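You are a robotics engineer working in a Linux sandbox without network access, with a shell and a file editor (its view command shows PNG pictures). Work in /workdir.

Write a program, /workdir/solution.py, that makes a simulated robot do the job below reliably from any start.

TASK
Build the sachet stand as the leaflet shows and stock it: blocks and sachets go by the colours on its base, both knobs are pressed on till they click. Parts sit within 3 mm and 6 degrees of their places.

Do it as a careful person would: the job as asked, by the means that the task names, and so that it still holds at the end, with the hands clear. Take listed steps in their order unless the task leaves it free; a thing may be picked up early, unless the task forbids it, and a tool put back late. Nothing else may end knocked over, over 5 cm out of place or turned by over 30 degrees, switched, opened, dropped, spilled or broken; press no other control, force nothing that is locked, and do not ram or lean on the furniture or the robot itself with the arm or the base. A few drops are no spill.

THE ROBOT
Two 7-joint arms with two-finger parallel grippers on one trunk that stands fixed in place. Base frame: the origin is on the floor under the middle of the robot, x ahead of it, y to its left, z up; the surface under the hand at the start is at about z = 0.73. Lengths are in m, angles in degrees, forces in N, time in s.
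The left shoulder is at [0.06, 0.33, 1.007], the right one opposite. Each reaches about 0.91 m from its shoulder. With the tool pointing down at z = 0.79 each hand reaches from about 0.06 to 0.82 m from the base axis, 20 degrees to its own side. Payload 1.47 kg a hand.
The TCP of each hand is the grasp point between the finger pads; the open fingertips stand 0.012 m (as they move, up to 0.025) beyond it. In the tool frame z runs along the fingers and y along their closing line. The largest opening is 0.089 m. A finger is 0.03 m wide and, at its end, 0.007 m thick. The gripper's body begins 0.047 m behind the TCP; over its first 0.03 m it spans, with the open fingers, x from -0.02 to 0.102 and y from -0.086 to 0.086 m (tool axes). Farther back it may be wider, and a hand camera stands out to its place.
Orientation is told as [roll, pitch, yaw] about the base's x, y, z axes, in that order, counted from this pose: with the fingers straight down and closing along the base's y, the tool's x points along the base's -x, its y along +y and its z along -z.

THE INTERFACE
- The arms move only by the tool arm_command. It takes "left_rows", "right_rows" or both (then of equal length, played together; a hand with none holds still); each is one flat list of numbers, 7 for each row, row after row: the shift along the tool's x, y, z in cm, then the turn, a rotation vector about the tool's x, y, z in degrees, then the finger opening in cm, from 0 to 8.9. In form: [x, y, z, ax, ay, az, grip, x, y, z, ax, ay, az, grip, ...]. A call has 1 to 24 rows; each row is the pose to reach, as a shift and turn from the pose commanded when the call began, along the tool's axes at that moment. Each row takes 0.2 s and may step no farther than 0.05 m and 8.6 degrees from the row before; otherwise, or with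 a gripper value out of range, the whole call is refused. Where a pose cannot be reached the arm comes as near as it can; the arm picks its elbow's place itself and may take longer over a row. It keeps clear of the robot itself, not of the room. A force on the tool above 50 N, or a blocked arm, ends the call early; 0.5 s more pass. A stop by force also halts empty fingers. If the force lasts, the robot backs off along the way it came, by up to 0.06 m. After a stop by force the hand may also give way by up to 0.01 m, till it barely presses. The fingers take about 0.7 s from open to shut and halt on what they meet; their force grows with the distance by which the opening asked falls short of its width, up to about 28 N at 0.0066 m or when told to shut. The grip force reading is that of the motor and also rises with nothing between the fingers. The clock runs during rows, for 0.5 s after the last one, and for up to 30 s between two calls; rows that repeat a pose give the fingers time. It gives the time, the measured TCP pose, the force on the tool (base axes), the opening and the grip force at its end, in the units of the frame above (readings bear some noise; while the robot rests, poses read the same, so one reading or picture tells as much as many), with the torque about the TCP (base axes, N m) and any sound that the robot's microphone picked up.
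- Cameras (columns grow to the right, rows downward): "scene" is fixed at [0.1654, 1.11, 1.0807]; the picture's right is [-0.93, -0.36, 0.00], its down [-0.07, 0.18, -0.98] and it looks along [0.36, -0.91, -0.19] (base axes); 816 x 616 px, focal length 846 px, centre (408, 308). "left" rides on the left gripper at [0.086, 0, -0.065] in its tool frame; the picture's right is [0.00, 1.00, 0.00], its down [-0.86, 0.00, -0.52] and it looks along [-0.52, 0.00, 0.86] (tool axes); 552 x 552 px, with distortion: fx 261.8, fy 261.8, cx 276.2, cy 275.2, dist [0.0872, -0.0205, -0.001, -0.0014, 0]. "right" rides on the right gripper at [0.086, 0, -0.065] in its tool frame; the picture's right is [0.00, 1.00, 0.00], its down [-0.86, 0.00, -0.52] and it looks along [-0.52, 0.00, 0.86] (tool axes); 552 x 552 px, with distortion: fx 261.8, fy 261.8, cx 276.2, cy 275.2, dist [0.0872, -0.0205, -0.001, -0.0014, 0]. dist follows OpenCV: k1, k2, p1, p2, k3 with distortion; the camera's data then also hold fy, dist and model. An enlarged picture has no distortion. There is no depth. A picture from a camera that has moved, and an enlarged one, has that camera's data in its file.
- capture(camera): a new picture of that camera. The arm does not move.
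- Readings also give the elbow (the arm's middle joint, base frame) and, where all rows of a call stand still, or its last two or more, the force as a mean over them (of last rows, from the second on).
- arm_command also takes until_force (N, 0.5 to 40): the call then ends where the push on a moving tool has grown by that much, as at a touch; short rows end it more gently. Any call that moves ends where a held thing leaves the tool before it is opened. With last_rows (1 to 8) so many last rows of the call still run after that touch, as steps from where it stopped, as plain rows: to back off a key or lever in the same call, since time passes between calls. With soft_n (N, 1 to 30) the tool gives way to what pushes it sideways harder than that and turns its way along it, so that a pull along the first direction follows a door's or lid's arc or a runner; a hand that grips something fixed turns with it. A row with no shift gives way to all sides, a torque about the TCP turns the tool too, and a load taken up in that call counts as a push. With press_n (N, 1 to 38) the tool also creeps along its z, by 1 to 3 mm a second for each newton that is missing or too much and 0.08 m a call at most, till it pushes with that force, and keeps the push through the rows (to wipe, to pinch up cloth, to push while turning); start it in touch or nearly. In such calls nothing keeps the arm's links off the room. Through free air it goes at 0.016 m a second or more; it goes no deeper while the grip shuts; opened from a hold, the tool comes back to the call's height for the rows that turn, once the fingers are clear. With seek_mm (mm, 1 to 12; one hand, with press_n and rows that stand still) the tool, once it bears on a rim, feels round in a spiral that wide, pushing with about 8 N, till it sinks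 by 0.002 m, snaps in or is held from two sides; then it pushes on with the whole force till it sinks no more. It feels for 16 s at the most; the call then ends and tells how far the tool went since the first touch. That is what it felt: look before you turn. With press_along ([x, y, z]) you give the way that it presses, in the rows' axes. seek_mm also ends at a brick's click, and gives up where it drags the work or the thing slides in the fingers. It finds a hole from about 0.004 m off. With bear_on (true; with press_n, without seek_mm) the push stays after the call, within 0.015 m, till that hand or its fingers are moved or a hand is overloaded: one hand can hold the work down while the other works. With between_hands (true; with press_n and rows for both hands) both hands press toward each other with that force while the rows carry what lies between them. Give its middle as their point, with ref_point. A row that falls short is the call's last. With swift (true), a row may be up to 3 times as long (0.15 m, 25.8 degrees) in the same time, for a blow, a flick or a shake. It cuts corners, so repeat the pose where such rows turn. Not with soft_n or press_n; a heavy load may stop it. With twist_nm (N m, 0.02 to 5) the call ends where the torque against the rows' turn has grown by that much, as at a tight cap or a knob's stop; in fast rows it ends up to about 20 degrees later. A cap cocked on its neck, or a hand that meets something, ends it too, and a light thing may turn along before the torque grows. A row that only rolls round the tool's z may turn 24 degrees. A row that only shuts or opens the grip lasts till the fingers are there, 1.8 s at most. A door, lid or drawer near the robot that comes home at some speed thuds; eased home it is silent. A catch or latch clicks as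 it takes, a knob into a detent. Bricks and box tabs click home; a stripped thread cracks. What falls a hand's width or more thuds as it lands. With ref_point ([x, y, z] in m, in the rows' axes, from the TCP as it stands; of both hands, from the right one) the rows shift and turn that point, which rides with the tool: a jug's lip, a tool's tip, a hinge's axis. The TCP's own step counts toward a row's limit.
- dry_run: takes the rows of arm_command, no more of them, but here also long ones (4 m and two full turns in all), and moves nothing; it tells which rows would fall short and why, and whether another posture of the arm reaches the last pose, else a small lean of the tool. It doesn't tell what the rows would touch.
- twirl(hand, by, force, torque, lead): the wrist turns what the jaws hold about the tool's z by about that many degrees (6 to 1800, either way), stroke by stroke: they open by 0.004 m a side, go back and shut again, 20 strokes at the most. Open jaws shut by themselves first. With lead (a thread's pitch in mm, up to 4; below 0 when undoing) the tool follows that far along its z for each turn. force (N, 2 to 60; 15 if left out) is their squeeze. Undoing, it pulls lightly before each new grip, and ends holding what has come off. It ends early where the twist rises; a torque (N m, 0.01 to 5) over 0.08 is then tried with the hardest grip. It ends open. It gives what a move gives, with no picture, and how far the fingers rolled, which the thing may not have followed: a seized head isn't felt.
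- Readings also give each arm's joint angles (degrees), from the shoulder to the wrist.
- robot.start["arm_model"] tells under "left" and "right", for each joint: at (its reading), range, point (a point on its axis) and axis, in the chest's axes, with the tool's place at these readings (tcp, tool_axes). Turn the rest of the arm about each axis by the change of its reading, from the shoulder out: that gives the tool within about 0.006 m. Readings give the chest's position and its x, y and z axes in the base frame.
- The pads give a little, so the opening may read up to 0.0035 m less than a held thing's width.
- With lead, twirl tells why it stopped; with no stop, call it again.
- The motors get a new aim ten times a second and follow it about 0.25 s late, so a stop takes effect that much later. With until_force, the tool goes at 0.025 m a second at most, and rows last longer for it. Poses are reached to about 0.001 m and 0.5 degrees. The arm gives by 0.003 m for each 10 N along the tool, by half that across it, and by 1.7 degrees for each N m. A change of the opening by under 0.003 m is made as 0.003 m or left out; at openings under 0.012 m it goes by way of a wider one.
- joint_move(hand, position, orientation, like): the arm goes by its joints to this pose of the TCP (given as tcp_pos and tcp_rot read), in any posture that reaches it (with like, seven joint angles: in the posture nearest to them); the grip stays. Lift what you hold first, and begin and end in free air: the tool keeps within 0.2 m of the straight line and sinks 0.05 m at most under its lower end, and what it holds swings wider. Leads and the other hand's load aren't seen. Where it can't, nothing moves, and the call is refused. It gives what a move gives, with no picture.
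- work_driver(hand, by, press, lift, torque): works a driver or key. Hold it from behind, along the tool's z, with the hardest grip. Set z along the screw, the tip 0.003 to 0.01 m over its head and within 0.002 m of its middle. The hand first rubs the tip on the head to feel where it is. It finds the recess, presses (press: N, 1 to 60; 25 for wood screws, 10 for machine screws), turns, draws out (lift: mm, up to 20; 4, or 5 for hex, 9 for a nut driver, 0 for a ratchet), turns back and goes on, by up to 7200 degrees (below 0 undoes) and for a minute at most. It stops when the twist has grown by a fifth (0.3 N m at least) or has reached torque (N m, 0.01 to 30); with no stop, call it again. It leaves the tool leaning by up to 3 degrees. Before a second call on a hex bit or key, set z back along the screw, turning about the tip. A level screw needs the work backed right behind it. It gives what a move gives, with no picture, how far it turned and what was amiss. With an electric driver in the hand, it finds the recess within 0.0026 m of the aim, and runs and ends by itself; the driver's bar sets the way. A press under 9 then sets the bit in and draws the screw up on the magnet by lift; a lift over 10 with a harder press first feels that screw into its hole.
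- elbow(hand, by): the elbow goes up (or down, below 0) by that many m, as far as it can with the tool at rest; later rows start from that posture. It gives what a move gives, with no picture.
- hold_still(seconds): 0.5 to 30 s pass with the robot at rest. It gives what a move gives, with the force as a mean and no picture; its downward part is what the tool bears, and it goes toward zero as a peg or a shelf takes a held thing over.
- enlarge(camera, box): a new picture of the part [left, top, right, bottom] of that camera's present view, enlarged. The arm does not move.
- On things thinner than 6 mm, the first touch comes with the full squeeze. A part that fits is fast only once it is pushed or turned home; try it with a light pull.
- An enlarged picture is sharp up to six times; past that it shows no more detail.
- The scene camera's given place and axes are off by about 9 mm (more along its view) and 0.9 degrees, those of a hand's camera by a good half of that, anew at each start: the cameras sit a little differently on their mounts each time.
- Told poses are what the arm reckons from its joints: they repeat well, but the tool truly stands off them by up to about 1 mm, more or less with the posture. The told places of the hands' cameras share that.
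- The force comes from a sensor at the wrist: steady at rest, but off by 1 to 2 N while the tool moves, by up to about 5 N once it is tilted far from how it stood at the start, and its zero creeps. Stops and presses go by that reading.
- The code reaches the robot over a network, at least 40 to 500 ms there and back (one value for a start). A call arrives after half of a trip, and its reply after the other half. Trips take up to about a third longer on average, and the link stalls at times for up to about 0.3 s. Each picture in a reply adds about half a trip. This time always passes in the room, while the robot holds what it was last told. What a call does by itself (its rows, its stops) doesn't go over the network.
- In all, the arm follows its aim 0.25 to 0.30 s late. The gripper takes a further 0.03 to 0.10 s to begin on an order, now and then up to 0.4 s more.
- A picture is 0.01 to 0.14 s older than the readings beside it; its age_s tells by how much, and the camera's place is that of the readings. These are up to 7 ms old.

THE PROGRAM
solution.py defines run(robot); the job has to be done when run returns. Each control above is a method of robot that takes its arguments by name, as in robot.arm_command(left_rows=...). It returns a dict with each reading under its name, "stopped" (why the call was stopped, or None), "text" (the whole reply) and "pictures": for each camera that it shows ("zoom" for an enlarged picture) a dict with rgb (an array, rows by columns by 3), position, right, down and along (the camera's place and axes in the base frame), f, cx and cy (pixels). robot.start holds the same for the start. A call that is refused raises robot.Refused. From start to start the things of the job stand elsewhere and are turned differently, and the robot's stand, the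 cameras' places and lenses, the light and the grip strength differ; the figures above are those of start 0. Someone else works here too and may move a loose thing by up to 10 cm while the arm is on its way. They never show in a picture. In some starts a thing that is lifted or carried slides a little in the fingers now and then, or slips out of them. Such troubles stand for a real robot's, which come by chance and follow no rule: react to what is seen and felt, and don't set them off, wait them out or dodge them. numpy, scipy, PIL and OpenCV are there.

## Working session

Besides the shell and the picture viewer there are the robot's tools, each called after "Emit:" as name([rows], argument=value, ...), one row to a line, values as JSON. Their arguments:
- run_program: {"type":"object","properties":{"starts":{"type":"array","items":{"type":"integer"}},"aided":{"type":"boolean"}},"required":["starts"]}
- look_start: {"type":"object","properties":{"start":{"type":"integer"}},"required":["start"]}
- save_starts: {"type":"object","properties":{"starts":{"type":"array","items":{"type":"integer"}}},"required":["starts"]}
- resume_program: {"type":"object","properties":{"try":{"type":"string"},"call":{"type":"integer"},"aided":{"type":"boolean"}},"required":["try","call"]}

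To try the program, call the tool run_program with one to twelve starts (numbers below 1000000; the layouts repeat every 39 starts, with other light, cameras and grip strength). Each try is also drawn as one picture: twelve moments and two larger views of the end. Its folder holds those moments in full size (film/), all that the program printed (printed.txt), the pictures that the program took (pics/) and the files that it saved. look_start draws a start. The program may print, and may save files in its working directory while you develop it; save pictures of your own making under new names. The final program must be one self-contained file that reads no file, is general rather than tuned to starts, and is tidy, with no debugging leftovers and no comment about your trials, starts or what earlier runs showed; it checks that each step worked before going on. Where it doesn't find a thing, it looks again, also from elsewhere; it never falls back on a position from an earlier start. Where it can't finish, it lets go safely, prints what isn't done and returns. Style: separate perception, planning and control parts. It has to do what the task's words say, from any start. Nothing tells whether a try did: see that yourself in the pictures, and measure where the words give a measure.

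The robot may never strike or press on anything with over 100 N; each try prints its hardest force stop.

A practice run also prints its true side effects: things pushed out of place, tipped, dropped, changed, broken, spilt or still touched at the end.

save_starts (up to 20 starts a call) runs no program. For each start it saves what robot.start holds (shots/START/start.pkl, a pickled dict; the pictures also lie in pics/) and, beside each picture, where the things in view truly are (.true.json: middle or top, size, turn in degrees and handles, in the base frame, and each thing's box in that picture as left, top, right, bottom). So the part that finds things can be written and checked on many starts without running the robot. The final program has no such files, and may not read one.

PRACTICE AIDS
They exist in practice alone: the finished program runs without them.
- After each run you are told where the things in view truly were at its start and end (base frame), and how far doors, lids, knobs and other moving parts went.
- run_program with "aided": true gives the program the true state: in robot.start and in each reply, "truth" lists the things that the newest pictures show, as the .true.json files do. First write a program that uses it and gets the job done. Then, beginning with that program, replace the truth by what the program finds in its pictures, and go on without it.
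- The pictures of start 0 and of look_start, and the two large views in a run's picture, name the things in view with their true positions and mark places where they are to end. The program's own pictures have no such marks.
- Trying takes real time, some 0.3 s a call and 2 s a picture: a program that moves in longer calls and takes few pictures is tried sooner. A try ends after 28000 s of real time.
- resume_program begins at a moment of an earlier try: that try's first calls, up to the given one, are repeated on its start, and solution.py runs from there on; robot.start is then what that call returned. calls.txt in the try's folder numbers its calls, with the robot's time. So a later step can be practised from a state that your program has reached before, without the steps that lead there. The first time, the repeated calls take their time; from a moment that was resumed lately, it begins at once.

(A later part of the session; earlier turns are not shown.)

```bash
cd /workdir; ls; wc -l src/*; ls dev; ls -d tries/* 2>/dev/null | tail -20
```

```text
dev
pics
py
runs
shots
show.py
show2.py
solution.py
src
start0
tmp
    12 src/00_head.py
   202 src/10_geometry.py
   157 src/20_kit.py
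   273 src/30_edges.py
   143 src/40_finding.py
   185 src/42_search.py
   257 src/45_scene.py
   114 src/50_kinematics.py
   116 src/55_planning.py
   305 src/56_grasps.py
   110 src/58_leaflet.py
   190 src/70_control.py
   157 src/80_crew.py
   162 src/85_handling.py
   164 src/90_task.py
  2547 total
ba.py
cl.py
dbg.py
dist.sh
e1.py
e2.py
e3.py
e4.py
e5.py
e6.py
e7.py
ed.py
edges.py
explib.py
log.sh
mk.sh
mont.py
ortho0.py
pecks.sh
pics.py
q.py
rec.py
res.sh
rp.py
st.py
t1.py
t10.py
t11.py
t12.py
t13.py
t14.py
t15.py
t16.py
t17.py
t18.py
t19.py
t2.py
t20.py
t21.py
t22.py
t23.py
t24.py
t25.py
t26.py
t27.py
t28.py
t29.py
t3.py
t30.py
t31.py
t4.py
t5.py
t6.py
t7.py
t8.py
t9.py
tools.py
```

```bash
cd /workdir; cat dev/log.sh dev/res.sh dev/mk.sh; cat dev/dbg.py; cat tmp/opt.py; cat tmp/opt_drops.py
```

```text
#!/bin/bash
# compact view of a run's prints: log.sh RUN[_startS] [from] [to]
f=$(ls -d /workdir/runs/$1*/ | head -1)log.txt
sed -e 's/stopped in row \([0-9]*\) ([a-z]* hand): the force on the tool chang.*/STOP \1/' -e 's/ err \[[^]]*\]//' -e 's/ T \[[^]]*\]//' -e 's/ in parent $//' -e 's/^   *//' $f | awk -v a=${2:-0} -v b=${3:-99999} '{ if (match($0,/(#|fit_)[0-9]+/)) {s=substr($0,RSTART,RLENGTH); gsub(/[^0-9]/,"",s); n=s+0} if (n>=a && n<=b) print }' | cut -c1-220
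#!/bin/bash
# res.sh RUN CALL [startS] [extra python]: build solution.py for resuming
cd /workdir; d=$(ls -d runs/$(printf %03d $1)_*${3:-}); echo "RESUME='/workdir/$d/state_$(printf %03d $2).pkl'" > tmp/res.py; echo "${4:-}" >> tmp/res.py; dev/mk.sh dev/dbg.py tmp/res.py; basename $d
#!/bin/bash
# mk.sh [extra files]: assemble solution.py
cd /workdir
python3 - "$@" <<'P'
import glob,sys
fs=sorted(glob.glob('src/*.py'))+sys.argv[1:]
open('solution.py','w').write('\n\n\n'.join(open(f).read().strip('\n') for f in fs)+'\n')
P
import pickle, time as _time, traceback, io, os
np.set_printoptions(suppress=True, linewidth=200, precision=2)
import builtins
_print, _said = builtins.print, []
def print(*a, **k):
    if SPY is None: return _print(*a, **k)
    line = ' '.join(str(v) for v in a); _said.append(line)
    with open('log.txt', 'a') as f: f.write(line + '\n')
_KIT = {k.name: k for k in (BASE, PLATE_RACK, SACHET_RACK, BLOCK, SACHET, BOARD, RAIL, BAR, KNOB, SIGN)}
class _Spy:
    truth = None
    def __init__(s, robot): s.r, s.n, s.start, s.Refused, s.t, s.wait = robot, 0, robot.start, robot.Refused, 0, 0
    def __getattr__(s, name):
        def call(**kw):
            t = _time.time()
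            try: r = getattr(s.r, name)(**kw)
            except s.Refused as e:
                print('REFUSED', name, e)
                if name == 'joint_move': print('      from', next(h for h in BUILDER.hands if h.side == kw['hand']).joints, 'to', np.array(kw['like']), kw['hand'], np.array(kw['position']), 'tools', [h.T[:3, 3] for h in BUILDER.hands])
                raise
            s.truth = r.get('truth') or s.truth; s.n += 1; s.wait += _time.time() - t; s.t = r.get('time', s.t)
            for k, p in r.get('pictures', {}).items(): p['file'] = '%03d_%s' % (s.n, k)
            odd = {k: v for k, v in r.items() if not k.startswith(('left_', 'right_', 'chest', 'text', 'pictures', 'time', 'stopped', 'truth')) and 'allow' not in k}
            if name in ('arm_command', 'joint_move') and (odd or r.get('stopped') or 'until_force' in kw):
                side = kw.get('hand') or ('left' if 'left_rows' in kw else 'right')
                print('   #%d %.0fs %s' % (s.n, s.t, side[0]), 1000 * np.array(r[side + '_tcp_pos']), 'F', r[side + '_wrist_force'], 'w', r[side + '_grip_width'], (r.get('stopped') or '').replace('stopped in row', 'STOP').replace('the force on the tool changed', '')[:(8 if 'was asked' in (r.get('stopped') or '') else 90)], str(odd)[:200] if odd else '')
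            return r
        return call
class _P(pickle.Pickler):
    def persistent_id(s, o):
        if isinstance(o, Kind): return ('kind', o.name)
        if isinstance(o, Shape):
            for k in _KIT.values():
                if k.shape is o: return ('shape', k.name)
            if hasattr(o, 'args'): return ('grip', o.args)
        if isinstance(o, Grasp) and 0: pass
        if isinstance(o, _Spy): return ('robot', 0)
        if isinstance(o, type) and o.__module__ == View.__module__: return ('class', o.__name__)
class _U(pickle.Unpickler):
    robot = None
    def persistent_load(s, i):
        return {'kind': lambda n: _KIT[n], 'shape': lambda n: _KIT[n].shape, 'grip': lambda a: gripper_shape(*a), 'robot': lambda n: s.robot, 'class': lambda n: globals()[n]}[i[0]](i[1])
_gs = gripper_shape
def gripper_shape(*a, **k):
    s = _gs(*a, **k)
    if not k: s.args = a
    return s
_vi = View.__init__
def _view_init(s, picture, *a, **k):
    _vi(s, picture, *a, **k); s.file = picture.get('file')
View.__init__ = _view_init
View.__getstate__ = lambda s: {k: v for k, v in s.__dict__.items() if k not in ('rgb', 'tone', 'layers')}
Hand.__getstate__ = lambda s: {k: v for k, v in s.__dict__.items() if k != 'readings'}
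def _dump(name, o):
    with open(name, 'wb') as f: _P(f).dump(o)
def _load(name, robot=None):
    u = _U(open(name, 'rb')); u.robot = robot; return u.load()
def _views(views, folder):
    calls = [int(l.split()[0]) for l in open(folder + '/calls.txt') if l.split()[-1] in ('enlarge', 'capture')]
    files = dict(zip(calls[::-1], sorted((f for f in os.listdir(folder + '/pics') if f.endswith('png')), key=lambda f: -int(f.split('_')[0]))))
    for v in views:
        v.rgb = np.ascontiguousarray(cv2.imread(f'{folder}/pics/' + files[int(v.file.split('_')[0])])[..., ::-1]); v.tone = cv2.GaussianBlur(np.log(v.rgb.astype(np.float32) + 14), (0, 0), 0.8)
SPY = None
Thing.missed_at = ()
def _p(T): return '(%.1f %.1f %.1f | %.1f %.1f %.1f)' % tuple(untwist(T))
def HOLD0(thing): return next(h.taken.pinch for h in BUILDER.hands if h.load is thing)
def _trace_scene(name):
    f = getattr(Scene, name)
    def g(s, views, *a, **k):
        if SPY is None: return f(s, views, *a, **k)
        if name == 'locate' and a[0].kind is SACHET_RACK: return f(s, views, *a, **k)
        tag = 'fit_%03d_%s' % (SPY.n, name); os.makedirs('fits', exist_ok=True)
        _dump(f'fits/{tag}.pkl', (s, views, a, k)); t = _time.time()
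        if name == 'finds': pickle.dump(SPY.truth, open(f'fits/truth_{SPY.n:03d}.pkl', 'wb'))
        r = f(s, views, *a, **k)
        print('  ', tag, '%.1fs' % (_time.time() - t), ' '.join('%s:%d/%.2f' % (str(b).replace(' ', '_'), b.seen, b.support) for b in s.things if b.sought and b.seen and name != 'finds'), ['%d %s %s' % (e, u, _p(T)) for e, u, T in sorted(r, key=lambda f: -f[0])[:2]] if name == 'finds' else r if name != 'identify' else (a, r and _p(r.T))[1])
        if name == 'gauge': print('      hold', _p(inv(HOLD0(a[0])) @ a[0].parent.T), 'drift', _p(a[0].parent.parent.T))
        if name == 'finds' and SPY.truth: print('      truth', [(t['name'], np.round(1000 * np.array(t['centre']), 1).tolist(), {k: v for k, v in t.items() if k not in ('name', 'centre', 'box', 'size')}) for t in SPY.truth if 'centre' in t and np.linalg.norm(1000 * np.array(t['centre']) - a[0].middle) < 25], 'middle', a[0].middle)
        if name in ('locate', 'inspect'): th = a[name == 'inspect']; print('      at', _p(th.world), 'in parent', _p(th.T) if th.parent else '')
        if name == 'calibrate': print('      mounts', [_p(m.T) for m in dict.fromkeys(v.mount for v in views)], 'base', _p(s.base.T), 'play', np.abs([untwist(v.drift.T) for v in views]).max(0))
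        return r
    setattr(Scene, name, g)
for _n in ('identify', 'calibrate', 'locate', 'measure', 'inspect', 'finds', 'gauge'): _trace_scene(_n)
_measure = Builder.measure
def _m(s, hand, step, *a, **k):
    seat = _measure(s, hand, step, *a, **k)
    print('      miss', _p(inv(seat) @ hand.load.world), 'hold', _p(inv(hand.taken.pinch) @ hand.hold.T), 'drift', _p(hand.drift.T), _p(hand.partner.drift.T), 'base', _p(s.scene.base.T)); return seat
Builder.measure = _m
_lower = Builder.lower
def _l(s, hand, seat, *a):
    h = _lower(s, hand, seat, *a); print('      low', _p(inv(seat) @ hand.load.world)); return h
Builder.lower = _l
def _g(g): return 'w%d bite %.0f at (%.0f %.0f %.0f) z(%.2f %.2f %.2f)' % (g.width, g.bite, *g.T[:3, 3], *g.T[:3, 2])
_adv = Builder.advance
LAST = 99
def _a(s, step):
    if s.steps.index(step) > LAST: raise Stuck('enough')
    step.n = getattr(step, 'n', 0) + 1
    if step.n > 24: raise Stuck('too long')
    _dump('state_%03d.pkl' % SPY.n, s); s._t = _time.time(); s._step = step; _adv(s, step)
Builder.advance = _a
_pick = Builder.pick
def _pk(s, thing, p):
    print('== #%d %.0fs' % (SPY.n, SPY.t), thing, p.hand.side, 'tilt %d' % round(180 - lean(p.sites[0].T @ p.grasp.T)), _g(p.grasp), 'open %.0f cost %.1f sites %d (%.1fs)' % (p.sites[0].fingers(p.grasp)[1], p.cost, len(p.sites), _time.time() - s._t))
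    _pick(s, thing, p); k = s.steps.index(s._step)
    if k in DROPS and k not in _dropped and s._step.takes(thing): _dropped.add(k); _drop(s, p.hand, k)
Builder.pick = _pk
DROPS, _dropped = (), set()
def _drop(s, hand, k):
    """practice only: let the part fall on its way"""
    r = np.random.default_rng(int(1e4 * abs(s.scene.base.T[0, 3])) % 100000 + k)
    room = Room(s.scene.without(hand.load))
    p = next(plans([hand], [hand.grasp], seats(room, s._step.kind, s._step.seat(s.scene.base)), limit=40), None)
    path = p and s.way(hand, hover(hand, p.sites[0]))
    if not path: return
    poses = [hand.aim]
    for T in path: poses += line(poses[-1], T, 35)
    n = min(len(poses), int(r.integers(2, 7)))
    hand.move(*poses[1:n])
    rows = []
    for T in (poses[n:n + 2] + [poses[-1]] * 2)[:2]:
        v = untwist(inv(hand.aim) @ T); rows += [*(v[:3] / 10), *v[3:], min(88.8, hand.width + 30) / 10]
    print('   DROP at', _p(hand.load.world))
    hand.note(hand.robot.arm_command(**{hand.side + '_rows': [float(v) for v in rows]})); hand.aim = hand.T
    hand.opening = min(88.8, hand.width)
    raise Lost(hand.let_go(), 'was dropped for practice')
def _note(name, text):
    f = getattr(Builder, name)
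    def g(s, *a):
        print('-- #%d %.0fs' % (SPY.n, SPY.t), name, text(*a), '(%.1fs)' % (_time.time() - s._t)); return f(s, *a)
    setattr(Builder, name, g)
_note('insert', lambda step, p: '%s tilt %d open/drop %s cost %.1f' % (p.hand.side, round(180 - lean(p.sites[0].T @ p.grasp.T)), p.sites[0].fingers(p.grasp)[1:], p.cost))
_note('hand_over', lambda h, g, T: '%s gives %s, taken %s at %s' % (h.side, _g(h.grasp), _g(g), _p(T)))
_note('set_down', lambda p: _p(p.sites[0].T))
_note('put_away', lambda h: h.side)
_note('search', lambda t: '%s from %s' % (t, t.middle))
_grip = Hand.grip
def _gr(s, opening):
    _grip(s, opening)
    if SPY and not opening: print('   #%d shut w %.1f f %s F' % (SPY.n, s.width, s.read('grasp_force')), s.read('wrist_force'))
Hand.grip = _gr
_init = Builder.__init__
def _bi(s, robot):
    global BUILDER
    BUILDER = s; _init(s, robot)
Builder.__init__ = _bi
BUILDER = None
_run = run
def run(robot):
    global SPY, BUILDER
    SPY = _Spy(robot); t = _time.time()
    try:
        if RESUME:
            BUILDER = b = _load(RESUME, SPY); _dropped.update(range(sum(s.done for s in b.steps) + (not REDROP))); SPY.n = int(RESUME[-7:-4]); readings = dict(robot.start)
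            for h in b.hands: h.readings = readings
            if 'left_tcp_pos' not in readings: b.hands[0].note(robot.hold_still(seconds=0.5)); SPY.n += 1
            b.build(); b.stand_clear()
        else: _run(SPY)
    except Exception:
        [print(l) for l in traceback.format_exc().splitlines()]
        if BUILDER: _dump('state_%03d.pkl' % SPY.n, BUILDER)
    print('END calls', SPY.n, 'sim', SPY.t, 'real %.0f waiting %.0f' % (_time.time() - t, SPY.wait))
    _print('; '.join(l[:110] for l in _said if not l.startswith((' ', '==', '--', 'fitted', 'Traceback')))[-900:], '| fitted', sum(l.startswith('fitted') for l in _said))
RESUME, REDROP = None, False
DROPS = ()
class _D:
    def __contains__(s, k):
        u = np.random.default_rng(1000 * k + int(abs(BUILDER.scene.base.T[1, 3]) * 1000) % 997).random()
        return u < (0 if k < 3 else 0.15 if k < 9 else 0.6)
DROPS = _D()
```

```bash
cd /workdir; dev/log.sh 036_start50 | cut -c1-200 | head -70
```

```text
-- #456 0s search side rail from [ 472.28   -1.73 1113.48] (0.0s)
fit_475_finds 5.8s  []
REFUSED joint_move it found no way there; nothing moved
from [ 27.4 -10.4  33.9 126.5 -51.1  50.5  67.3] to [ 54.89  25.08  -4.53  74.48 -23.21  76.55  32.44] left [ 0.52 -0.09  1.05] tools [array([ 395.11,  -49.68, 1043.64]), array([ 428.82, -123.39, 1048
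REFUSED joint_move it found no way there; nothing moved
from [ 27.4 -10.4  33.9 126.5 -51.1  50.5  67.3] to [ 36.09  29.44   1.24  64.58   5.94  82.16 -40.63] left [ 0.55 -0.07  1.05] tools [array([ 395.11,  -49.68, 1043.64]), array([ 428.82, -123.39, 1048
REFUSED joint_move it found no way there; nothing moved
from [ 27.4 -10.4  33.9 126.5 -51.1  50.5  67.3] to [ 64.82  38.98  -6.95  56.13 -33.9  111.19  89.07] left [ 0.45 -0.06  1.05] tools [array([ 395.11,  -49.68, 1043.64]), array([ 428.82, -123.39, 1048
fit_497_finds 6.6s  []
fit_517_finds 5.8s  ['389 False (624.8 -216.0 762.8 | -0.1 172.3 -51.6)', '320 False (624.7 -238.0 729.3 | 0.4 -51.6 -172.4)']
fit_537_finds 7.2s  []
#549 992s l [623.2 -66.2 998. ] F [-0.2, -0.1, -1.0] w 0.0888  {'left hand out of reach, approached as far as the arm can': 'row 15 (row 15: the arm would meet the other arm; short by 0.011 m and 0.0 
fit_555_finds 6.7s  []
fit_577_finds 5.1s  []
fit_597_finds 6.6s  []
== #597 1068s side rail right tilt 36 w6 bite 16 at (-95 0 -12) z(-0.26 0.00 0.97) open 24 cost 6.8 sites 1 (5.0s)
fit_602_locate 0.0s side_rail:147/0.39 False
at (624.8 -216.0 762.8 | -0.1 172.3 -51.6)
the side rail is not where it was
-- #602 1093s search side rail from [ 624.89 -227.01  746.07] (0.0s)
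fit_622_finds 7.3s  []
fit_639_finds 6.2s  ['242 False (676.8 -217.2 765.3 | 0.3 -173.6 47.7)', '183 False (680.4 -237.6 730.9 | -0.1 -47.7 -173.4)']
fit_658_finds 5.2s  ['79 False (890.1 -57.6 852.4 | 44.8 99.3 -77.4)', '74 False (889.8 -57.3 846.5 | 53.1 92.0 -85.3)']
REFUSED joint_move it found no way there; nothing moved
from [ 26.9 -10.2  34.4 126.2 -50.5  50.8  67. ] to [ 54.89  25.08  -4.53  74.48 -23.21  76.55  32.44] left [ 0.52 -0.09  1.05] tools [array([ 394.8 ,  -50.36, 1042.95]), array([ 428.49, -124.09, 1049
REFUSED joint_move it found no way there; nothing moved
from [ 26.9 -10.2  34.4 126.2 -50.5  50.8  67. ] to [ 36.09  29.44   1.24  64.58   5.94  82.16 -40.63] left [ 0.55 -0.07  1.05] tools [array([ 394.8 ,  -50.36, 1042.95]), array([ 428.49, -124.09, 1049
REFUSED joint_move it found no way there; nothing moved
from [ 26.9 -10.2  34.4 126.2 -50.5  50.8  67. ] to [ 64.82  38.98  -6.95  56.13 -33.9  111.19  89.07] left [ 0.45 -0.06  1.05] tools [array([ 394.8 ,  -50.36, 1042.95]), array([ 428.49, -124.09, 1049
REFUSED joint_move it found no way there; nothing moved
from [ 26.9 -10.2  34.4 126.2 -50.5  50.8  67. ] to [ 51.25  10.55  -3.39  93.99 -22.3   62.12  35.27] left [ 0.51 -0.06  1.07] tools [array([ 394.8 ,  -50.36, 1042.95]), array([ 428.49, -124.09, 1049
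REFUSED joint_move it found no way there; nothing moved
from [ 26.9 -10.2  34.4 126.2 -50.5  50.8  67. ] to [ 31.07  14.93   2.18  85.27  13.26  69.   -47.92] left [ 0.54 -0.04  1.07] tools [array([ 394.8 ,  -50.36, 1042.95]), array([ 428.49, -124.09, 1049
REFUSED joint_move it found no way there; nothing moved
from [ 26.9 -10.2  34.4 126.2 -50.5  50.8  67. ] to [ 61.56  36.96  -6.57  56.51 -31.39 102.85  91.54] left [ 0.49 -0.07  1.06] tools [array([ 394.8 ,  -50.36, 1042.95]), array([ 428.49, -124.09, 1049
fit_675_finds 5.4s  []
REFUSED joint_move it found no way there; nothing moved
from [ 26.9 -10.2  34.4 126.2 -50.5  50.8  67. ] to [18.27 34.83  1.64 58.04  6.91 77.17  8.13] left [0.69 0.08 1.05] tools [array([ 394.8 ,  -50.36, 1042.95]), array([ 428.49, -124.09, 1049.29])]
REFUSED joint_move it found no way there; nothing moved
from [ 26.9 -10.2  34.4 126.2 -50.5  50.8  67. ] to [  2.24  37.71   6.92  56.73  31.04  93.33 -58.57] left [0.65 0.12 1.05] tools [array([ 394.8 ,  -50.36, 1042.95]), array([ 428.49, -124.09, 1049.29
REFUSED joint_move it found no way there; nothing moved
from [ 26.9 -10.2  34.4 126.2 -50.5  50.8  67. ] to [ 32.    32.98  -2.63  57.75 -13.57  99.54  71.77] left [0.59 0.09 1.05] tools [array([ 394.8 ,  -50.36, 1042.95]), array([ 428.49, -124.09, 1049.29
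REFUSED joint_move it found no way there; nothing moved
from [ 26.9 -10.2  34.4 126.2 -50.5  50.8  67. ] to [22.35 34.73  0.43 58.12  1.77 68.39 10.8 ] left [0.71 0.05 1.07] tools [array([ 394.8 ,  -50.36, 1042.95]), array([ 428.49, -124.09, 1049.29])]
REFUSED joint_move it found no way there; nothing moved
from [ 26.9 -10.2  34.4 126.2 -50.5  50.8  67. ] to [  5.7   36.5    6.6   57.03  28.23  84.34 -60.46] left [0.68 0.1  1.06] tools [array([ 394.8 ,  -50.36, 1042.95]), array([ 428.49, -124.09, 1049.29
#688 1222s l [623.4 -65.2 999.8] F [-0.3, -0.5, -1.2] w 0.0888  {'left hand out of reach, approached as far as the arm can': 'row 15 (row 15: the arm would meet the other arm; short by 0.013 m and 0.0
fit_694_finds 7.1s  []
fit_711_finds 7.0s  []
fit_730_finds 7.1s  []
== #730 1282s side rail right tilt 34 w6 bite 24 at (-72 0 -5) z(-0.26 0.00 0.97) open 24 cost 6.3 sites 1 (10.8s)
fit_735_locate 0.0s side_rail:210/0.14 False
at (676.8 -217.2 765.3 | 0.3 -173.6 47.7)
the side rail is not where it was
-- #735 1318s search side rail from [ 676.84 -227.4   748.14] (0.0s)
fit_756_finds 7.8s  ['356 False (575.0 -238.0 731.2 | 0.2 -35.1 -176.5)', '331 False (567.0 -238.0 731.2 | 0.2 -35.1 -176.5)']
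fit_775_finds 5.4s  ['119 False (894.5 -57.9 857.6 | 51.9 92.1 -88.2)']
fit_792_finds 6.4s  ['78 False (676.6 -215.9 763.2 | -0.2 172.4 -51.6)']
#805 1424s l [623.4 -65.5 999.3] F [-0.6, -0.2, -1.9] w 0.0888  {'left hand out of reach, approached as far as the arm can': 'row 16 (row 16: the arm would meet the other arm; short by 0.011 m and 0.0
fit_811_finds 7.6s  []
REFUSED joint_move it found no way there; nothing moved
from [ 27.2 -10.1  34.3 126.4 -51.5  51.   67.7] to [ 54.89  25.08  -4.53  74.48 -23.21  76.55  32.44] left [ 0.52 -0.1   1.05] tools [array([ 395.29,  -48.86, 1041.72]), array([ 428.33, -124.01, 1046
REFUSED joint_move it found no way there; nothing moved
from [ 27.2 -10.1  34.3 126.4 -51.5  51.   67.7] to [ 36.09  29.44   1.24  64.58   5.94  82.16 -40.63] left [ 0.55 -0.07  1.05] tools [array([ 395.29,  -48.86, 1041.72]), array([ 428.33, -124.01, 1046
REFUSED joint_move it found no way there; nothing moved
from [ 27.2 -10.1  34.3 126.4 -51.5  51.   67.7] to [ 64.82  38.98  -6.95  56.13 -33.9  111.19  89.07] left [ 0.45 -0.06  1.05] tools [array([ 395.29,  -48.86, 1041.72]), array([ 428.33, -124.01, 1046
fit_830_finds 6.6s  []
fit_849_finds 7.0s  []
fit_866_finds 7.2s  []
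== #866 1519s side rail right tilt 27 w6 bite 24 at (133 0 38) z(-0.26 0.00 -0.97) open 24 cost 7.8 sites 2 (1.1s)
```

```bash
cd /workdir; cat src/42_search.py src/45_scene.py
```

```text
# ----------------------------------------------------------------------------
# Perception, part 3: finding a part that has fallen, however it lies.
# ----------------------------------------------------------------------------

DEPTHS = TABLE + np.r_[-2:70:0.8, 70:210:1.2]
SLANTS = np.radians(np.arange(-72, 73, 9))


def painted(view, tint):
    """Where the picture shows that tint."""
    return likeness(tint_of(view.tone, np.percentile(view.tone[::8, ::8, 1], 60)), tint) > 0.1


def resemblance(views, thing, others):
    """The share of the thing's visible surface that has its tint."""
    corners = apply(thing.world, thing.shape.wire)
    inner = (corners + np.random.default_rng(0).permutation(corners)) / 2
    hits = [painted(view, thing.tint)[tuple(view.project(inner[view.shows(inner, others)]).astype(int).T[::-1])] for view in views]
    return np.concatenate([*hits, np.zeros(20)]).mean()


def right_way_up(views, thing, bodies):
    """From -1 to 1: whether the part's marks are lighter than the places where they would be if it were upside down."""
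    marks = thing.kind.marks
    pair = apply(thing.world, marks), apply(thing.world, marks * (1, 1, -1) + thing.shape.high[2] * UP)
    lighter = [np.zeros(5)]
    for view in views if len(marks) else ():
        here, there = (lookup(view.tone, view.project(points)[None])[0].mean(1) for points in pair)
        lighter.append((here - there)[view.shows(pair[0], bodies) & view.shows(pair[1], bodies)])
    return np.tanh(np.concatenate(lighter).mean() / 0.15)


class Crests:
    """The thin edges of a view.  Each spans a plane with the eye."""

    def __init__(self, view):
        slope = np.gradient(view.tone, axis=1) + 1j * np.gradient(view.tone, axis=0)
        doubled = ndimage.gaussian_filter((slope ** 2).mean(2), 0.7)
        size, across = np.sqrt(np.abs(doubled)).astype(np.float32), np.exp(0.5j * np.angle(doubled))
        across, pixels = np.dstack([across.real, across.imag]), np.dstack(np.meshgrid(*map(np.arange, view.size)))
        ahead, behind = (lookup(size, pixels + side * across) for side in (1, -1))
        crest = (size > ahead) & (size >= behind) & (size > 1.2 * view.grain + 0.006)
        crest &= size > 0.3 * ndimage.maximum_filter(size, 7)
        crest[0, 0] = True
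        centred = pixels + across * ((ahead - behind) / np.maximum(4 * size - 2 * ahead - 2 * behind, 1e-9))[..., None]
        self.view, self.eye, self.pixels = view, view.T[:3, 3], centred[crest]
        self.rays = unit(view.rays(self.pixels))
        self.planes = unit(np.cross(self.rays, view.rays(self.pixels + across[crest][:, ::-1] * (1, -1))))
        self.away, nearest = ndimage.distance_transform_edt(~crest, return_indices=True)
        self.nearest = (np.cumsum(crest) - 1).reshape(crest.shape)[tuple(nearest)]

    def vouch(self, points):
        """How well each point lies on an edge of this view, and that edge's plane."""
        column, row = np.rint(self.view.project(points)).clip(0, self.view.size - 1).astype(int).T
        planes = self.planes[self.nearest[row, column]]
        miss = ((points - self.eye) * planes).sum(1)
        return (self.away[row, column] < 3) * np.exp(-0.5 * (miss / 0.8) ** 2), planes


def edge_cloud(views, tint, bodies):
    """Points on edges by that tint that the views agree on, off the table and the bodies, and the edges' directions."""
    crests, found = [Crests(view) for view in views], []
    for own in crests:
        beside = ndimage.maximum_filter(ndimage.minimum_filter(painted(own.view, tint), 3), 23)
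        chosen = np.flatnonzero(beside[tuple(own.pixels.astype(int).clip(0, own.view.size - 1).T[::-1])])
        chosen = chosen[::len(chosen) // 3000 + 1]
        rays, planes = own.rays[chosen], own.planes[chosen]
        points = own.eye + (rays[:, None] * ((DEPTHS - own.eye[2]) / rays[:, 2:])[..., None]).reshape(-1, 3)
        votes = [other.vouch(points) for other in crests if other is not own]
        likely = np.flatnonzero(sum(weight for weight, _ in votes) > 1.7)
        ray = likely // len(DEPTHS)
        ways = np.stack([np.cross(rays, planes), rays], axis=1)[ray].transpose(0, 2, 1) @ [np.cos(SLANTS), np.sin(SLANTS)]
        agreed = sum(weight[likely, None] * np.exp(-0.5 * ((plane[likely, None] @ ways)[:, 0] / 0.09) ** 2)
                     for weight, plane in votes)
        points, ways = points[likely], np.take_along_axis(ways, agreed.argmax(1)[:, None, None], 2)[..., 0]
        height = points[:, 2] - TABLE
        for body in bodies:
            height = np.minimum(height, body.shape.distances(apply(inv(body.world), points), 2.0))
        score = agreed.max(1) * np.where(height < -3, 0, np.where(height < 1.5, 1.25, 1))
        order = np.lexsort((-score, ray))
        best = order[np.unique(ray[order], return_index=True)[1]]
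        best = best[(score[best] > 0.9 + 0.33 * len(votes)) & (height[best] >= 1.5)]
        found.append(np.c_[points[best], ways[best]])
    return np.hsplit(np.vstack(found), 2)


def straight_runs(points, ways, count):
    """Frames on the longest straight edges of the cloud, with z along them."""
    def members(point, way):
        offsets = points - point
        return ((np.linalg.norm(np.cross(offsets, way), axis=1) < 1.5 + 0.05 * np.abs(offsets @ way))
                & (np.abs(offsets @ way) < 35) & (np.abs(ways @ way) > 0.94))

    runs = [members(point, way) for point, way in zip(points[::3], ways[::3])]
    unused, frames = np.ones(len(points), bool), []
    while runs and len(frames) < count:
        run = max(runs, key=lambda r: (r & unused).sum())
        if (run & unused).sum() < 6:
            break
        unused &= ~run
        middle = points[run].mean(0)
        frames.append(along(middle, np.linalg.svd(points[run] - middle, full_matrices=False)[2][0]))
    return frames


def along(point, way):
    T, x = shift(*point), unit(np.cross(way, np.eye(3)[np.abs(way).argmin()]))
    T[:3, :3] = np.c_[x, np.cross(way, x), way]
    return T


@functools.lru_cache(maxsize=None)
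def edge_distances(shape):
    """The distance from the shape's edges for each millimetre cube in and around it."""
    clear, (points, tangents) = np.ones((shape.high - shape.low).astype(int) + 25, bool), shape.drawn
    for step in (-1, 0, 1):
        clear[tuple(np.rint(points + step * tangents - shape.low + 12).astype(int).T)] = False
    return ndimage.distance_transform_edt(clear).astype(np.float32)


def explained(shape, backs, points, width):
    """How many of the points lie on the shape's edges, for each of the inverse poses."""
    field = edge_distances(shape)
    local = (backs[:, :3].astype(np.float32) @ np.c_[points, np.ones(len(points))].T.astype(np.float32))
    cells = (local + (12.5 - shape.low)[:, None].astype(np.float32)).astype(np.int32)
    nearness = np.exp(-0.5 * (field / width) ** 2).ravel()
    return nearness[np.ravel_multi_index(tuple(cells.transpose(1, 0, 2)), field.shape, mode="clip")].sum(1)


def fallen_poses(thing, views, bodies, count=8):
    """The poses in which the thing best explains the edges that the bodies do not."""
    shape, (points, ways) = thing.shape, edge_cloud(views, thing.tint, bodies)
    random = np.random.default_rng(0)
    anchors = np.array([along(point, side * way) for point, way in zip(*shape.drawn) for side in (1, -1)
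                        if point[0] + 1e-3 * point[1] >= 0])
    spins = np.array([pose(yaw=angle) for angle in np.arange(0, 360, np.clip(400 / shape.radius, 5, 12))])
    found = []
    for frame in straight_runs(points, ways, 10):
        near = random.permutation(points[np.linalg.norm(points - frame[:3, 3], axis=1) < 2 * shape.radius])
        backs = (anchors[:, None] @ (spins @ inv(frame))).reshape(-1, 4, 4)
        backs = backs[np.argsort(-explained(shape, backs, near[:120], 3.5))[:12]]
        for scale in (1.0, 0.6, 0.3, 0.15):
            nudges = scale * random.normal(size=(150, 6)) * np.repeat([2.5, 150 / shape.radius], 3)
            tries = shift(*shape.middle) @ np.array([np.eye(4), *map(twist, nudges)]) @ shift(*-shape.middle) @ backs[:, None]
            scores = explained(shape, tries.reshape(-1, 4, 4), near[:250], 1 + 2 * scale).reshape(len(backs), -1)
            backs = tries[np.arange(len(backs)), scores.argmax(1)]
        found += zip(explained(shape, backs, points, 1.2), map(inv, backs))
    return distinct([T for _, T in sorted(found, key=lambda f: -f[0])], shape)[:count]


def rolled_poses(thing, views, bodies, poses):
    """The ways in which a round part may rest at the places where these poses show its tint best."""
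    middle, places = thing.shape.middle, []
    for T in sorted(poses, key=lambda T: -resemblance(views, Thing(thing.kind, T), bodies)):
        if all(np.linalg.norm(apply(T, middle) - place) > 12 for place in places):
            places.append(apply(T, middle))
    turns = [(0, 0), (0, 180), *((yaw, 90) for yaw in range(0, 360, 30))]
    return [pose(place, *turn) @ shift(*-middle) for place in places[:3] for turn in turns]


def distinct(poses, shape):
    """The poses without those in which the shape stands as in an earlier one."""
    kept = []
    for T in poses:
        if all(np.linalg.norm(apply(T, shape.middle) - apply(other, shape.middle)) > 4 or T[:3, 2] @ other[:3, 2] < 0.99
               or abs(T[:3, 0] @ other[:3, 0]) < 0.99 and not isinstance(shape, Turned) for other in kept):
            kept.append(T)
    return kept


def upside_down(shape):
    return shift(*shape.middle) @ pose(roll=180) @ shift(*-shape.middle)


def settled(shape, T, room):
    """The pose made exactly level, if the shape all but lies flat on the table or on one of the room's bodies."""
    if isinstance(shape, Turned) and 10 < lean(T) < 170:
        T = T @ pose(yaw=np.degrees(np.arctan2(T[2, 1], T[2, 0])))
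    axis = T[:3, np.abs(T[2, :3]).argmax()]
    tilt = np.degrees(np.cross(axis, UP * np.sign(axis[2])))
    middle = apply(T, shape.middle)
    flat = shift(*middle) @ twist(np.r_[0, 0, 0, tilt]) @ shift(*-middle) @ T
    floors = [TABLE] + [high[2] for low, high in room.bounds if ((low < middle) & (middle < high))[:2].all()]
    flat = raised(flat, min(np.array(floors) - apply(flat, shape.corners)[:, 2].min(), key=abs))
    return flat if np.abs(apply(flat, shape.corners) - apply(T, shape.corners)).max() < 2.0 else T
# ----------------------------------------------------------------------------
# Perception, part 4: the scene as it is believed to be, and bringing it up to date.
# ----------------------------------------------------------------------------

ON_TABLE = (3, 3, 0.2, 0.05, 0.05, 3)
IN_RACK = (1.0, 0.6, 0.1, 2.0, 0.2, 0.7)
IN_FINGERS = (2.0, 0.8, 2.0, 0.5, 2.5, 0.5)
ANYHOW = (2, 2, 2, 3, 3, 3)
ROLLING = (5, 5, 5, 14, 14, 0)
SLIDES = ((0, 0), (-3, 0), (4, 0), (9, 0), (16, 0), (4, 9), (4, -9))
SWINGS = tuple(itertools.product((-6, 2, 10), (-35, -26, -17, -9, 9, 17, 26, 35)))
STAND_ERROR = (1.5, 1.5, 0, 0, 0, 0.6)
ARM_ERROR = (1.0, 1.0, 1.0, 0.15, 0.15, 0.15)
MOUNT_ERROR = (5, 5, 5, 0.7, 0.7, 0.7)
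CONTENTS = {PLATE_RACK: PLATE_SLOTS, SACHET_RACK: [(SACHET, T) for T in SACHET_SLOTS]}
SEEN = 0.45


def fit(views, bodies, spreads, searches=(), widths=(0.8, 0.4, 0.2)):
    """Fit the frames in spreads; each (frame, spans) of searches is first sought widely."""
    prepare(bodies, spreads)
    for frame, spans in searches:
        hunt(views, bodies, frame, spans)
        frame.prior = frame.T.copy()
    refine(views, bodies, widths)


def levelled(T):
    return pose((T[0, 3], T[1, 3], TABLE), heading(T))


def seen(body, least=SEEN):
    return body.seen >= 20 and body.support >= least


class Scene:
    def __init__(self):
        self.things, self.scenery = [], []
        self.bare = np.zeros(GRID.shape[:2], bool)

    @property
    def bodies(self):
        return [t for t in self.things if not (t.lost and t.kind.grips)] + self.scenery

    def all(self, kind, colour=None):
        return [t for t in self.things if t.kind is kind and colour in (None, t.colour)]

    @property
    def base(self):
        return self.all(BASE)[0]

    def without(self, *things):
        return [b for b in self.bodies if b not in things]

    def over_bare_table(self, points):
        cells = np.rint((points[:, :2] - GRID[0, 0]) / CELL).astype(int).clip(0, np.array(self.bare.shape) - 1)
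        return self.bare[tuple(cells.T)].all()

    def free_places(self, thing, radius, near, count):
        """Places of bare table with that much room for the thing, as close to near as may be."""
        roomy = CELL * ndimage.distance_transform_edt(self.bare)[::5, ::5] > radius
        points = np.c_[GRID[::5, ::5][roomy], np.full(roomy.sum(), TABLE + 4)]
        for body in self.without(thing):
            points = points[body.shape.distance(apply(inv(body.world), points)) > radius + 15]
        places = []
        while len(points) and len(places) < count:
            places.append(points[np.linalg.norm(points[:, :2] - near, axis=1).argmin()])
            points = points[np.linalg.norm(points - places[-1], axis=1) > 70]
        return [shift(x, y, TABLE) for x, y, _ in places]

    def identify(self, views, kind, colour=None):
        """Find one more part of that kind standing on the table and add it to the scene; None if there is none."""
        room, tried, best = Room(self.bodies), [], (0.0, None)
        found = [s for view in views for s in sightings(view, kind, colour or kind.tint, 4)]
        for score, T in sorted(found, key=lambda s: -s[0]):
            if len(tried) == 6 or score < 0.12:
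                break
            if any(gap(T, other)[0] < 8 for other in tried) or room.buries(apply(T, kind.shape.middle)):
                continue
            tried.append(T)
            for turn in (0, 180) if kind is PLATE_RACK else (0,):
                thing = Thing(kind, T @ pose(yaw=turn), colour=colour)
                group = [thing] + [Thing(k, slot, thing) for k, slot in CONTENTS.get(kind, ())]
                searches = [(thing, (reach, reach, 0, 0, 0, 4)) for reach in ((16, 5) if kind in CONTENTS else (9,))]
                fit(views, self.bodies + group, {thing: ON_TABLE}, searches, widths=(1.0, 0.5))
                support = sum(t.matched for t in group) / max(sum(t.seen for t in group), 40)
                if support >= (0.55 if kind is PLATE_RACK else SEEN):
                    best = max(best, (support * (0.5 + score), group), key=lambda b: b[0])
        if best[1] is None:
            return None
        self.things += best[1]
        return best[1][0]

    def calibrate(self, views):
        """Find how the cameras sit on their mounts, from pictures of the base out of several directions."""
        base, mounts = self.base, list(dict.fromkeys(v.mount for v in views))
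        wide = [v for v in views if v.focal[0] < 300]
        for view in wide:
            view.drift.T = np.eye(4)
        anchor = base.T.copy()
        for view in wide:
            base.T = anchor.copy()
            fit([view], [base], {base: ON_TABLE}, [(base, (22, 22, 10, 0, 0, 3))] * 2, widths=(1.0,))
            view.drift.T = inv(view.tool) @ anchor @ inv(base.T) @ view.tool
        base.T = anchor
        for widths in ((1.0, 0.6), (0.5, 0.3, 0.2)):
            prepare([base], {base: (20, 20, 0.4, 0.05, 0.05, 5)})
            for mount in mounts:
                mount.prior, mount.spread = np.eye(4), np.array(MOUNT_ERROR, float)
            for view in views:
                view.drift.prior, view.drift.spread = np.eye(4), np.array(ARM_ERROR) / 2
            refine(wide if widths[0] == 1.0 else views, [base], widths)
        for mount in mounts:
            mount.loosen(FIXED)
        base.T = levelled(base.T)
        return seen(base)

    def locate(self, views, thing, reach=6.0):
        """Bring the pose of a part that waits on the table or in its rack up to date.  Tells whether it is there."""
        root, bodies = thing.chain[-1], self.bodies
        contents = [t for t in self.things if t.parent is root]
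        before = {frame: frame.T.copy() for frame in [root, *contents]}
        footing = Frame(shift(*root.middle))
        root.attach(footing)
        prepare(bodies, {footing: ON_TABLE, **dict.fromkeys(contents, IN_RACK)})
        leaning = [t for t in contents if t.kind is SACHET]
        for sachet in leaning:
            sachet.sought = False
        hunt(views, bodies, footing, (reach, reach, 0, 0, 0, 4))
        footing.prior = footing.T.copy()
        for sachet in leaning:
            sachet.sought = True
            hunt(views, bodies, sachet, (1.5, 0.8, 0, 4.5, 0, 0), 2)
        refine(views, bodies)
        root.attach(None)
        if not seen(thing):
            for frame, T in before.items():
                frame.T = T
        return seen(thing)

    def align(self, views):
        """Fit the racks and the base, and with them the drift of the arm in each of the views."""
        for rack in self.all(SACHET_RACK):
            self.locate(views, rack, 2)
        roots = [t for t in self.bodies if t in self.things and not t.kind.grips and not t.lost]
        prepare(self.bodies, {root: (0.5, 0.5, 0, 0, 0, 0.2) for root in roots})
        for view in views:
            view.drift.loosen(ARM_ERROR)
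        refine(views, self.bodies, (1.0, 0.6, 0.3))
        for view in views:
            view.drift.loosen(FIXED)

    def plausible(self, views, thing, others):
        """Whether the thing may lie as it has been fitted: it shows, has its tint and is not sunk into anything."""
        plates = Room([t for t in others if t in self.things and not (t.kind.stands or thing.kind.stands)])
        return (seen(thing, 0.6) and plates.leeway([(thing.shape, np.eye(4))], thing.world, 1.0, -3.0) > -2.5
                and not Room(others).buries(thing.middle) and resemblance(views, thing, others) > 0.45)

    def finds(self, views, thing):
        """The poses in which the views show a lost thing, as (evidence, whether it is beyond doubt, pose)."""
        wide, close = ([v for v in views if (v.focal[0] < 300) == is_wide] for is_wide in (True, False))
        self.align(close)
        group = [t for t in self.things if thing in t.chain]
        others, shape, was, parent = self.without(*group), thing.shape, thing.world, thing.parent
        starts = [T @ pose(yaw=180 * round(heading(inv(T) @ was) / 180)) for view in wide if thing.kind.stands
                  for _, T in sightings(view, thing.kind, thing.tint, 2)]
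        if thing.kind.grips:
            starts += [T @ flip for T in fallen_poses(thing, close, others) for flip in (np.eye(4), upside_down(shape))]
        spans, results = np.array(ANYHOW if thing.kind.grips else (8, 8, 0, 0, 0, 3)), []
        if thing.kind is KNOB:
            starts, spans = starts + rolled_poses(thing, close, others, starts), np.array(ROLLING)
        for T in distinct([was, *starts], shape):
            centre = Frame(T @ shift(*shape.middle))
            thing.attach(centre, T)
            fit(close, others + group, {centre: spans}, [(centre, spans)], (0.8, 0.4))
            misses = sum(np.linalg.norm(thing.middle - place) < 25 for place in thing.missed_at)
            if misses < 3 and self.plausible(close, thing, others):
                evidence = sum(2 * t.matched - t.seen for t in group) * 0.3 ** misses
                evidence *= 1 + 0.25 * right_way_up(close, thing, others + group)
                results.append((evidence, not thing.kind.grips or thing.support > 0.7 and not misses, thing.world))
        thing.attach(parent, was)
        return results

    def restore(self, thing, T):
        """Note that a lost thing has been found at T."""
        others = self.without(*(t for t in self.things if thing in t.chain))
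        thing.attach(thing.parent if gap(T, thing.world)[0] < 4 else None, settled(thing.shape, T, Room(others)))
        thing.lost = False

    def read_colour(self, views, thing):
        """The colour of a sachet, from the upper part of its faces."""
        face = [(x, y, z) for x in range(-27, 28, 3) for y in (-4.5, 4.5) for z in range(46, 78, 3)]
        prepare(self.bodies, {})
        return colour_at(views, apply(thing.world, face), self.bodies)

    def read_dots(self, views):
        """The colours of the dots in the base's pockets."""
        prepare(self.bodies, {})
        dots = [np.vstack([circle(x, 0, r, POCKET_FLOOR, 8) for r in (3, 7)]) for x in POCKETS]
        return [colour_at(views, apply(self.base.world, dot), self.without(self.base)) for dot in dots]

    def fit_stand(self, views, drift, mover, spread, starts, spans):
        """Fit the stand and the arms' drifts, and then whatever rides on the frame mover as well.

        The views of the watching arm place the stand; those of the working arm, whose drift is given, follow.
        """
        base, bodies = self.base, self.bodies
        frame = [t for t in self.things if t.parent is base and t.kind is not SACHET and t is not mover]
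        prepare(bodies, {base: STAND_ERROR, mover: spread, **{t: t.kind.slack for t in frame}})
        for view in views:
            view.drift.prior, view.drift.spread = np.eye(4), np.array(ARM_ERROR)
        for thing in self.things:
            thing.sought = thing is base or thing in frame
            thing.prior = thing.home if thing in frame else thing.prior
        steady = [v for v in views if v.drift is not drift]
        hunt(steady, bodies, base, (4, 4, 0, 0, 0, 1), 2, pull=0.03)
        refine(steady, bodies, (0.8, 0.4))
        hunt([v for v in views if v not in steady], bodies, drift, (4.5, 4.5, 2, 0, 0, 0), 2, pull=0.15)
        refine(views, bodies, (0.6, 0.3))
        for thing in self.things:
            thing.sought |= mover in thing.chain
        hunt_from(views, bodies, mover, starts, spans)
        refine(views, bodies, (0.4, 0.2))

    def hold_search(self, load, moves):
        """How loose a held part's pose is, the starts from which to seek it after these moves, and how widely."""
        hold = load.parent
        down = -hold.world[2, :3] * [1, 0, 1]
        wobble = np.array((0, 0.2, 0, 1, 0, 1)) * (load.kind is SACHET)
        starts = [hold.T @ shift(*(slid * down)) @ pose(pitch=turn) for slid, turn in moves]
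        return IN_FINGERS + 2.5 * wobble, starts, (5, 0, 5, 0, 5, 0) + 5 * wobble

    def measure(self, views, load):
        """Fit the stand and the held part, which may have slid in the fingers.  Tells whether that shows."""
        for moves in (SLIDES, SWINGS):
            self.fit_stand(views, load.parent.parent, load.parent, *self.hold_search(load, moves))
            if load.support > 0.85:
                break
        return seen(load)

    def gauge(self, views, load):
        """Fit a part that is held in mid-air, and the drift of the arm that holds it.  Tells whether it shows."""
        hold, drift = load.parent, load.parent.parent
        for moves in (SLIDES, SWINGS):
            spread, starts, spans = self.hold_search(load, moves)
            prepare(self.bodies, {hold: np.add(spread, (0, 0.5, 0, 1, 0, 1)), drift: ARM_ERROR})
            hunt_from(views, self.bodies, hold, starts, np.add(spans, (0, 1.5, 0, 2, 0, 2)))
            refine(views, self.bodies)
            if load.support > 0.85:
                break
        return seen(load)

    def inspect(self, views, drift, thing):
        """Fit a part that has been let go on the stand.  Tells whether it shows."""
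        starts = [thing.T, raised(thing.T, thing.kind.entry)]
        self.fit_stand(views, drift, thing, (1, 1, 2, 2, 1, 1), starts, (2, 2, 4, 4, 2, 0))
        return seen(thing)
```

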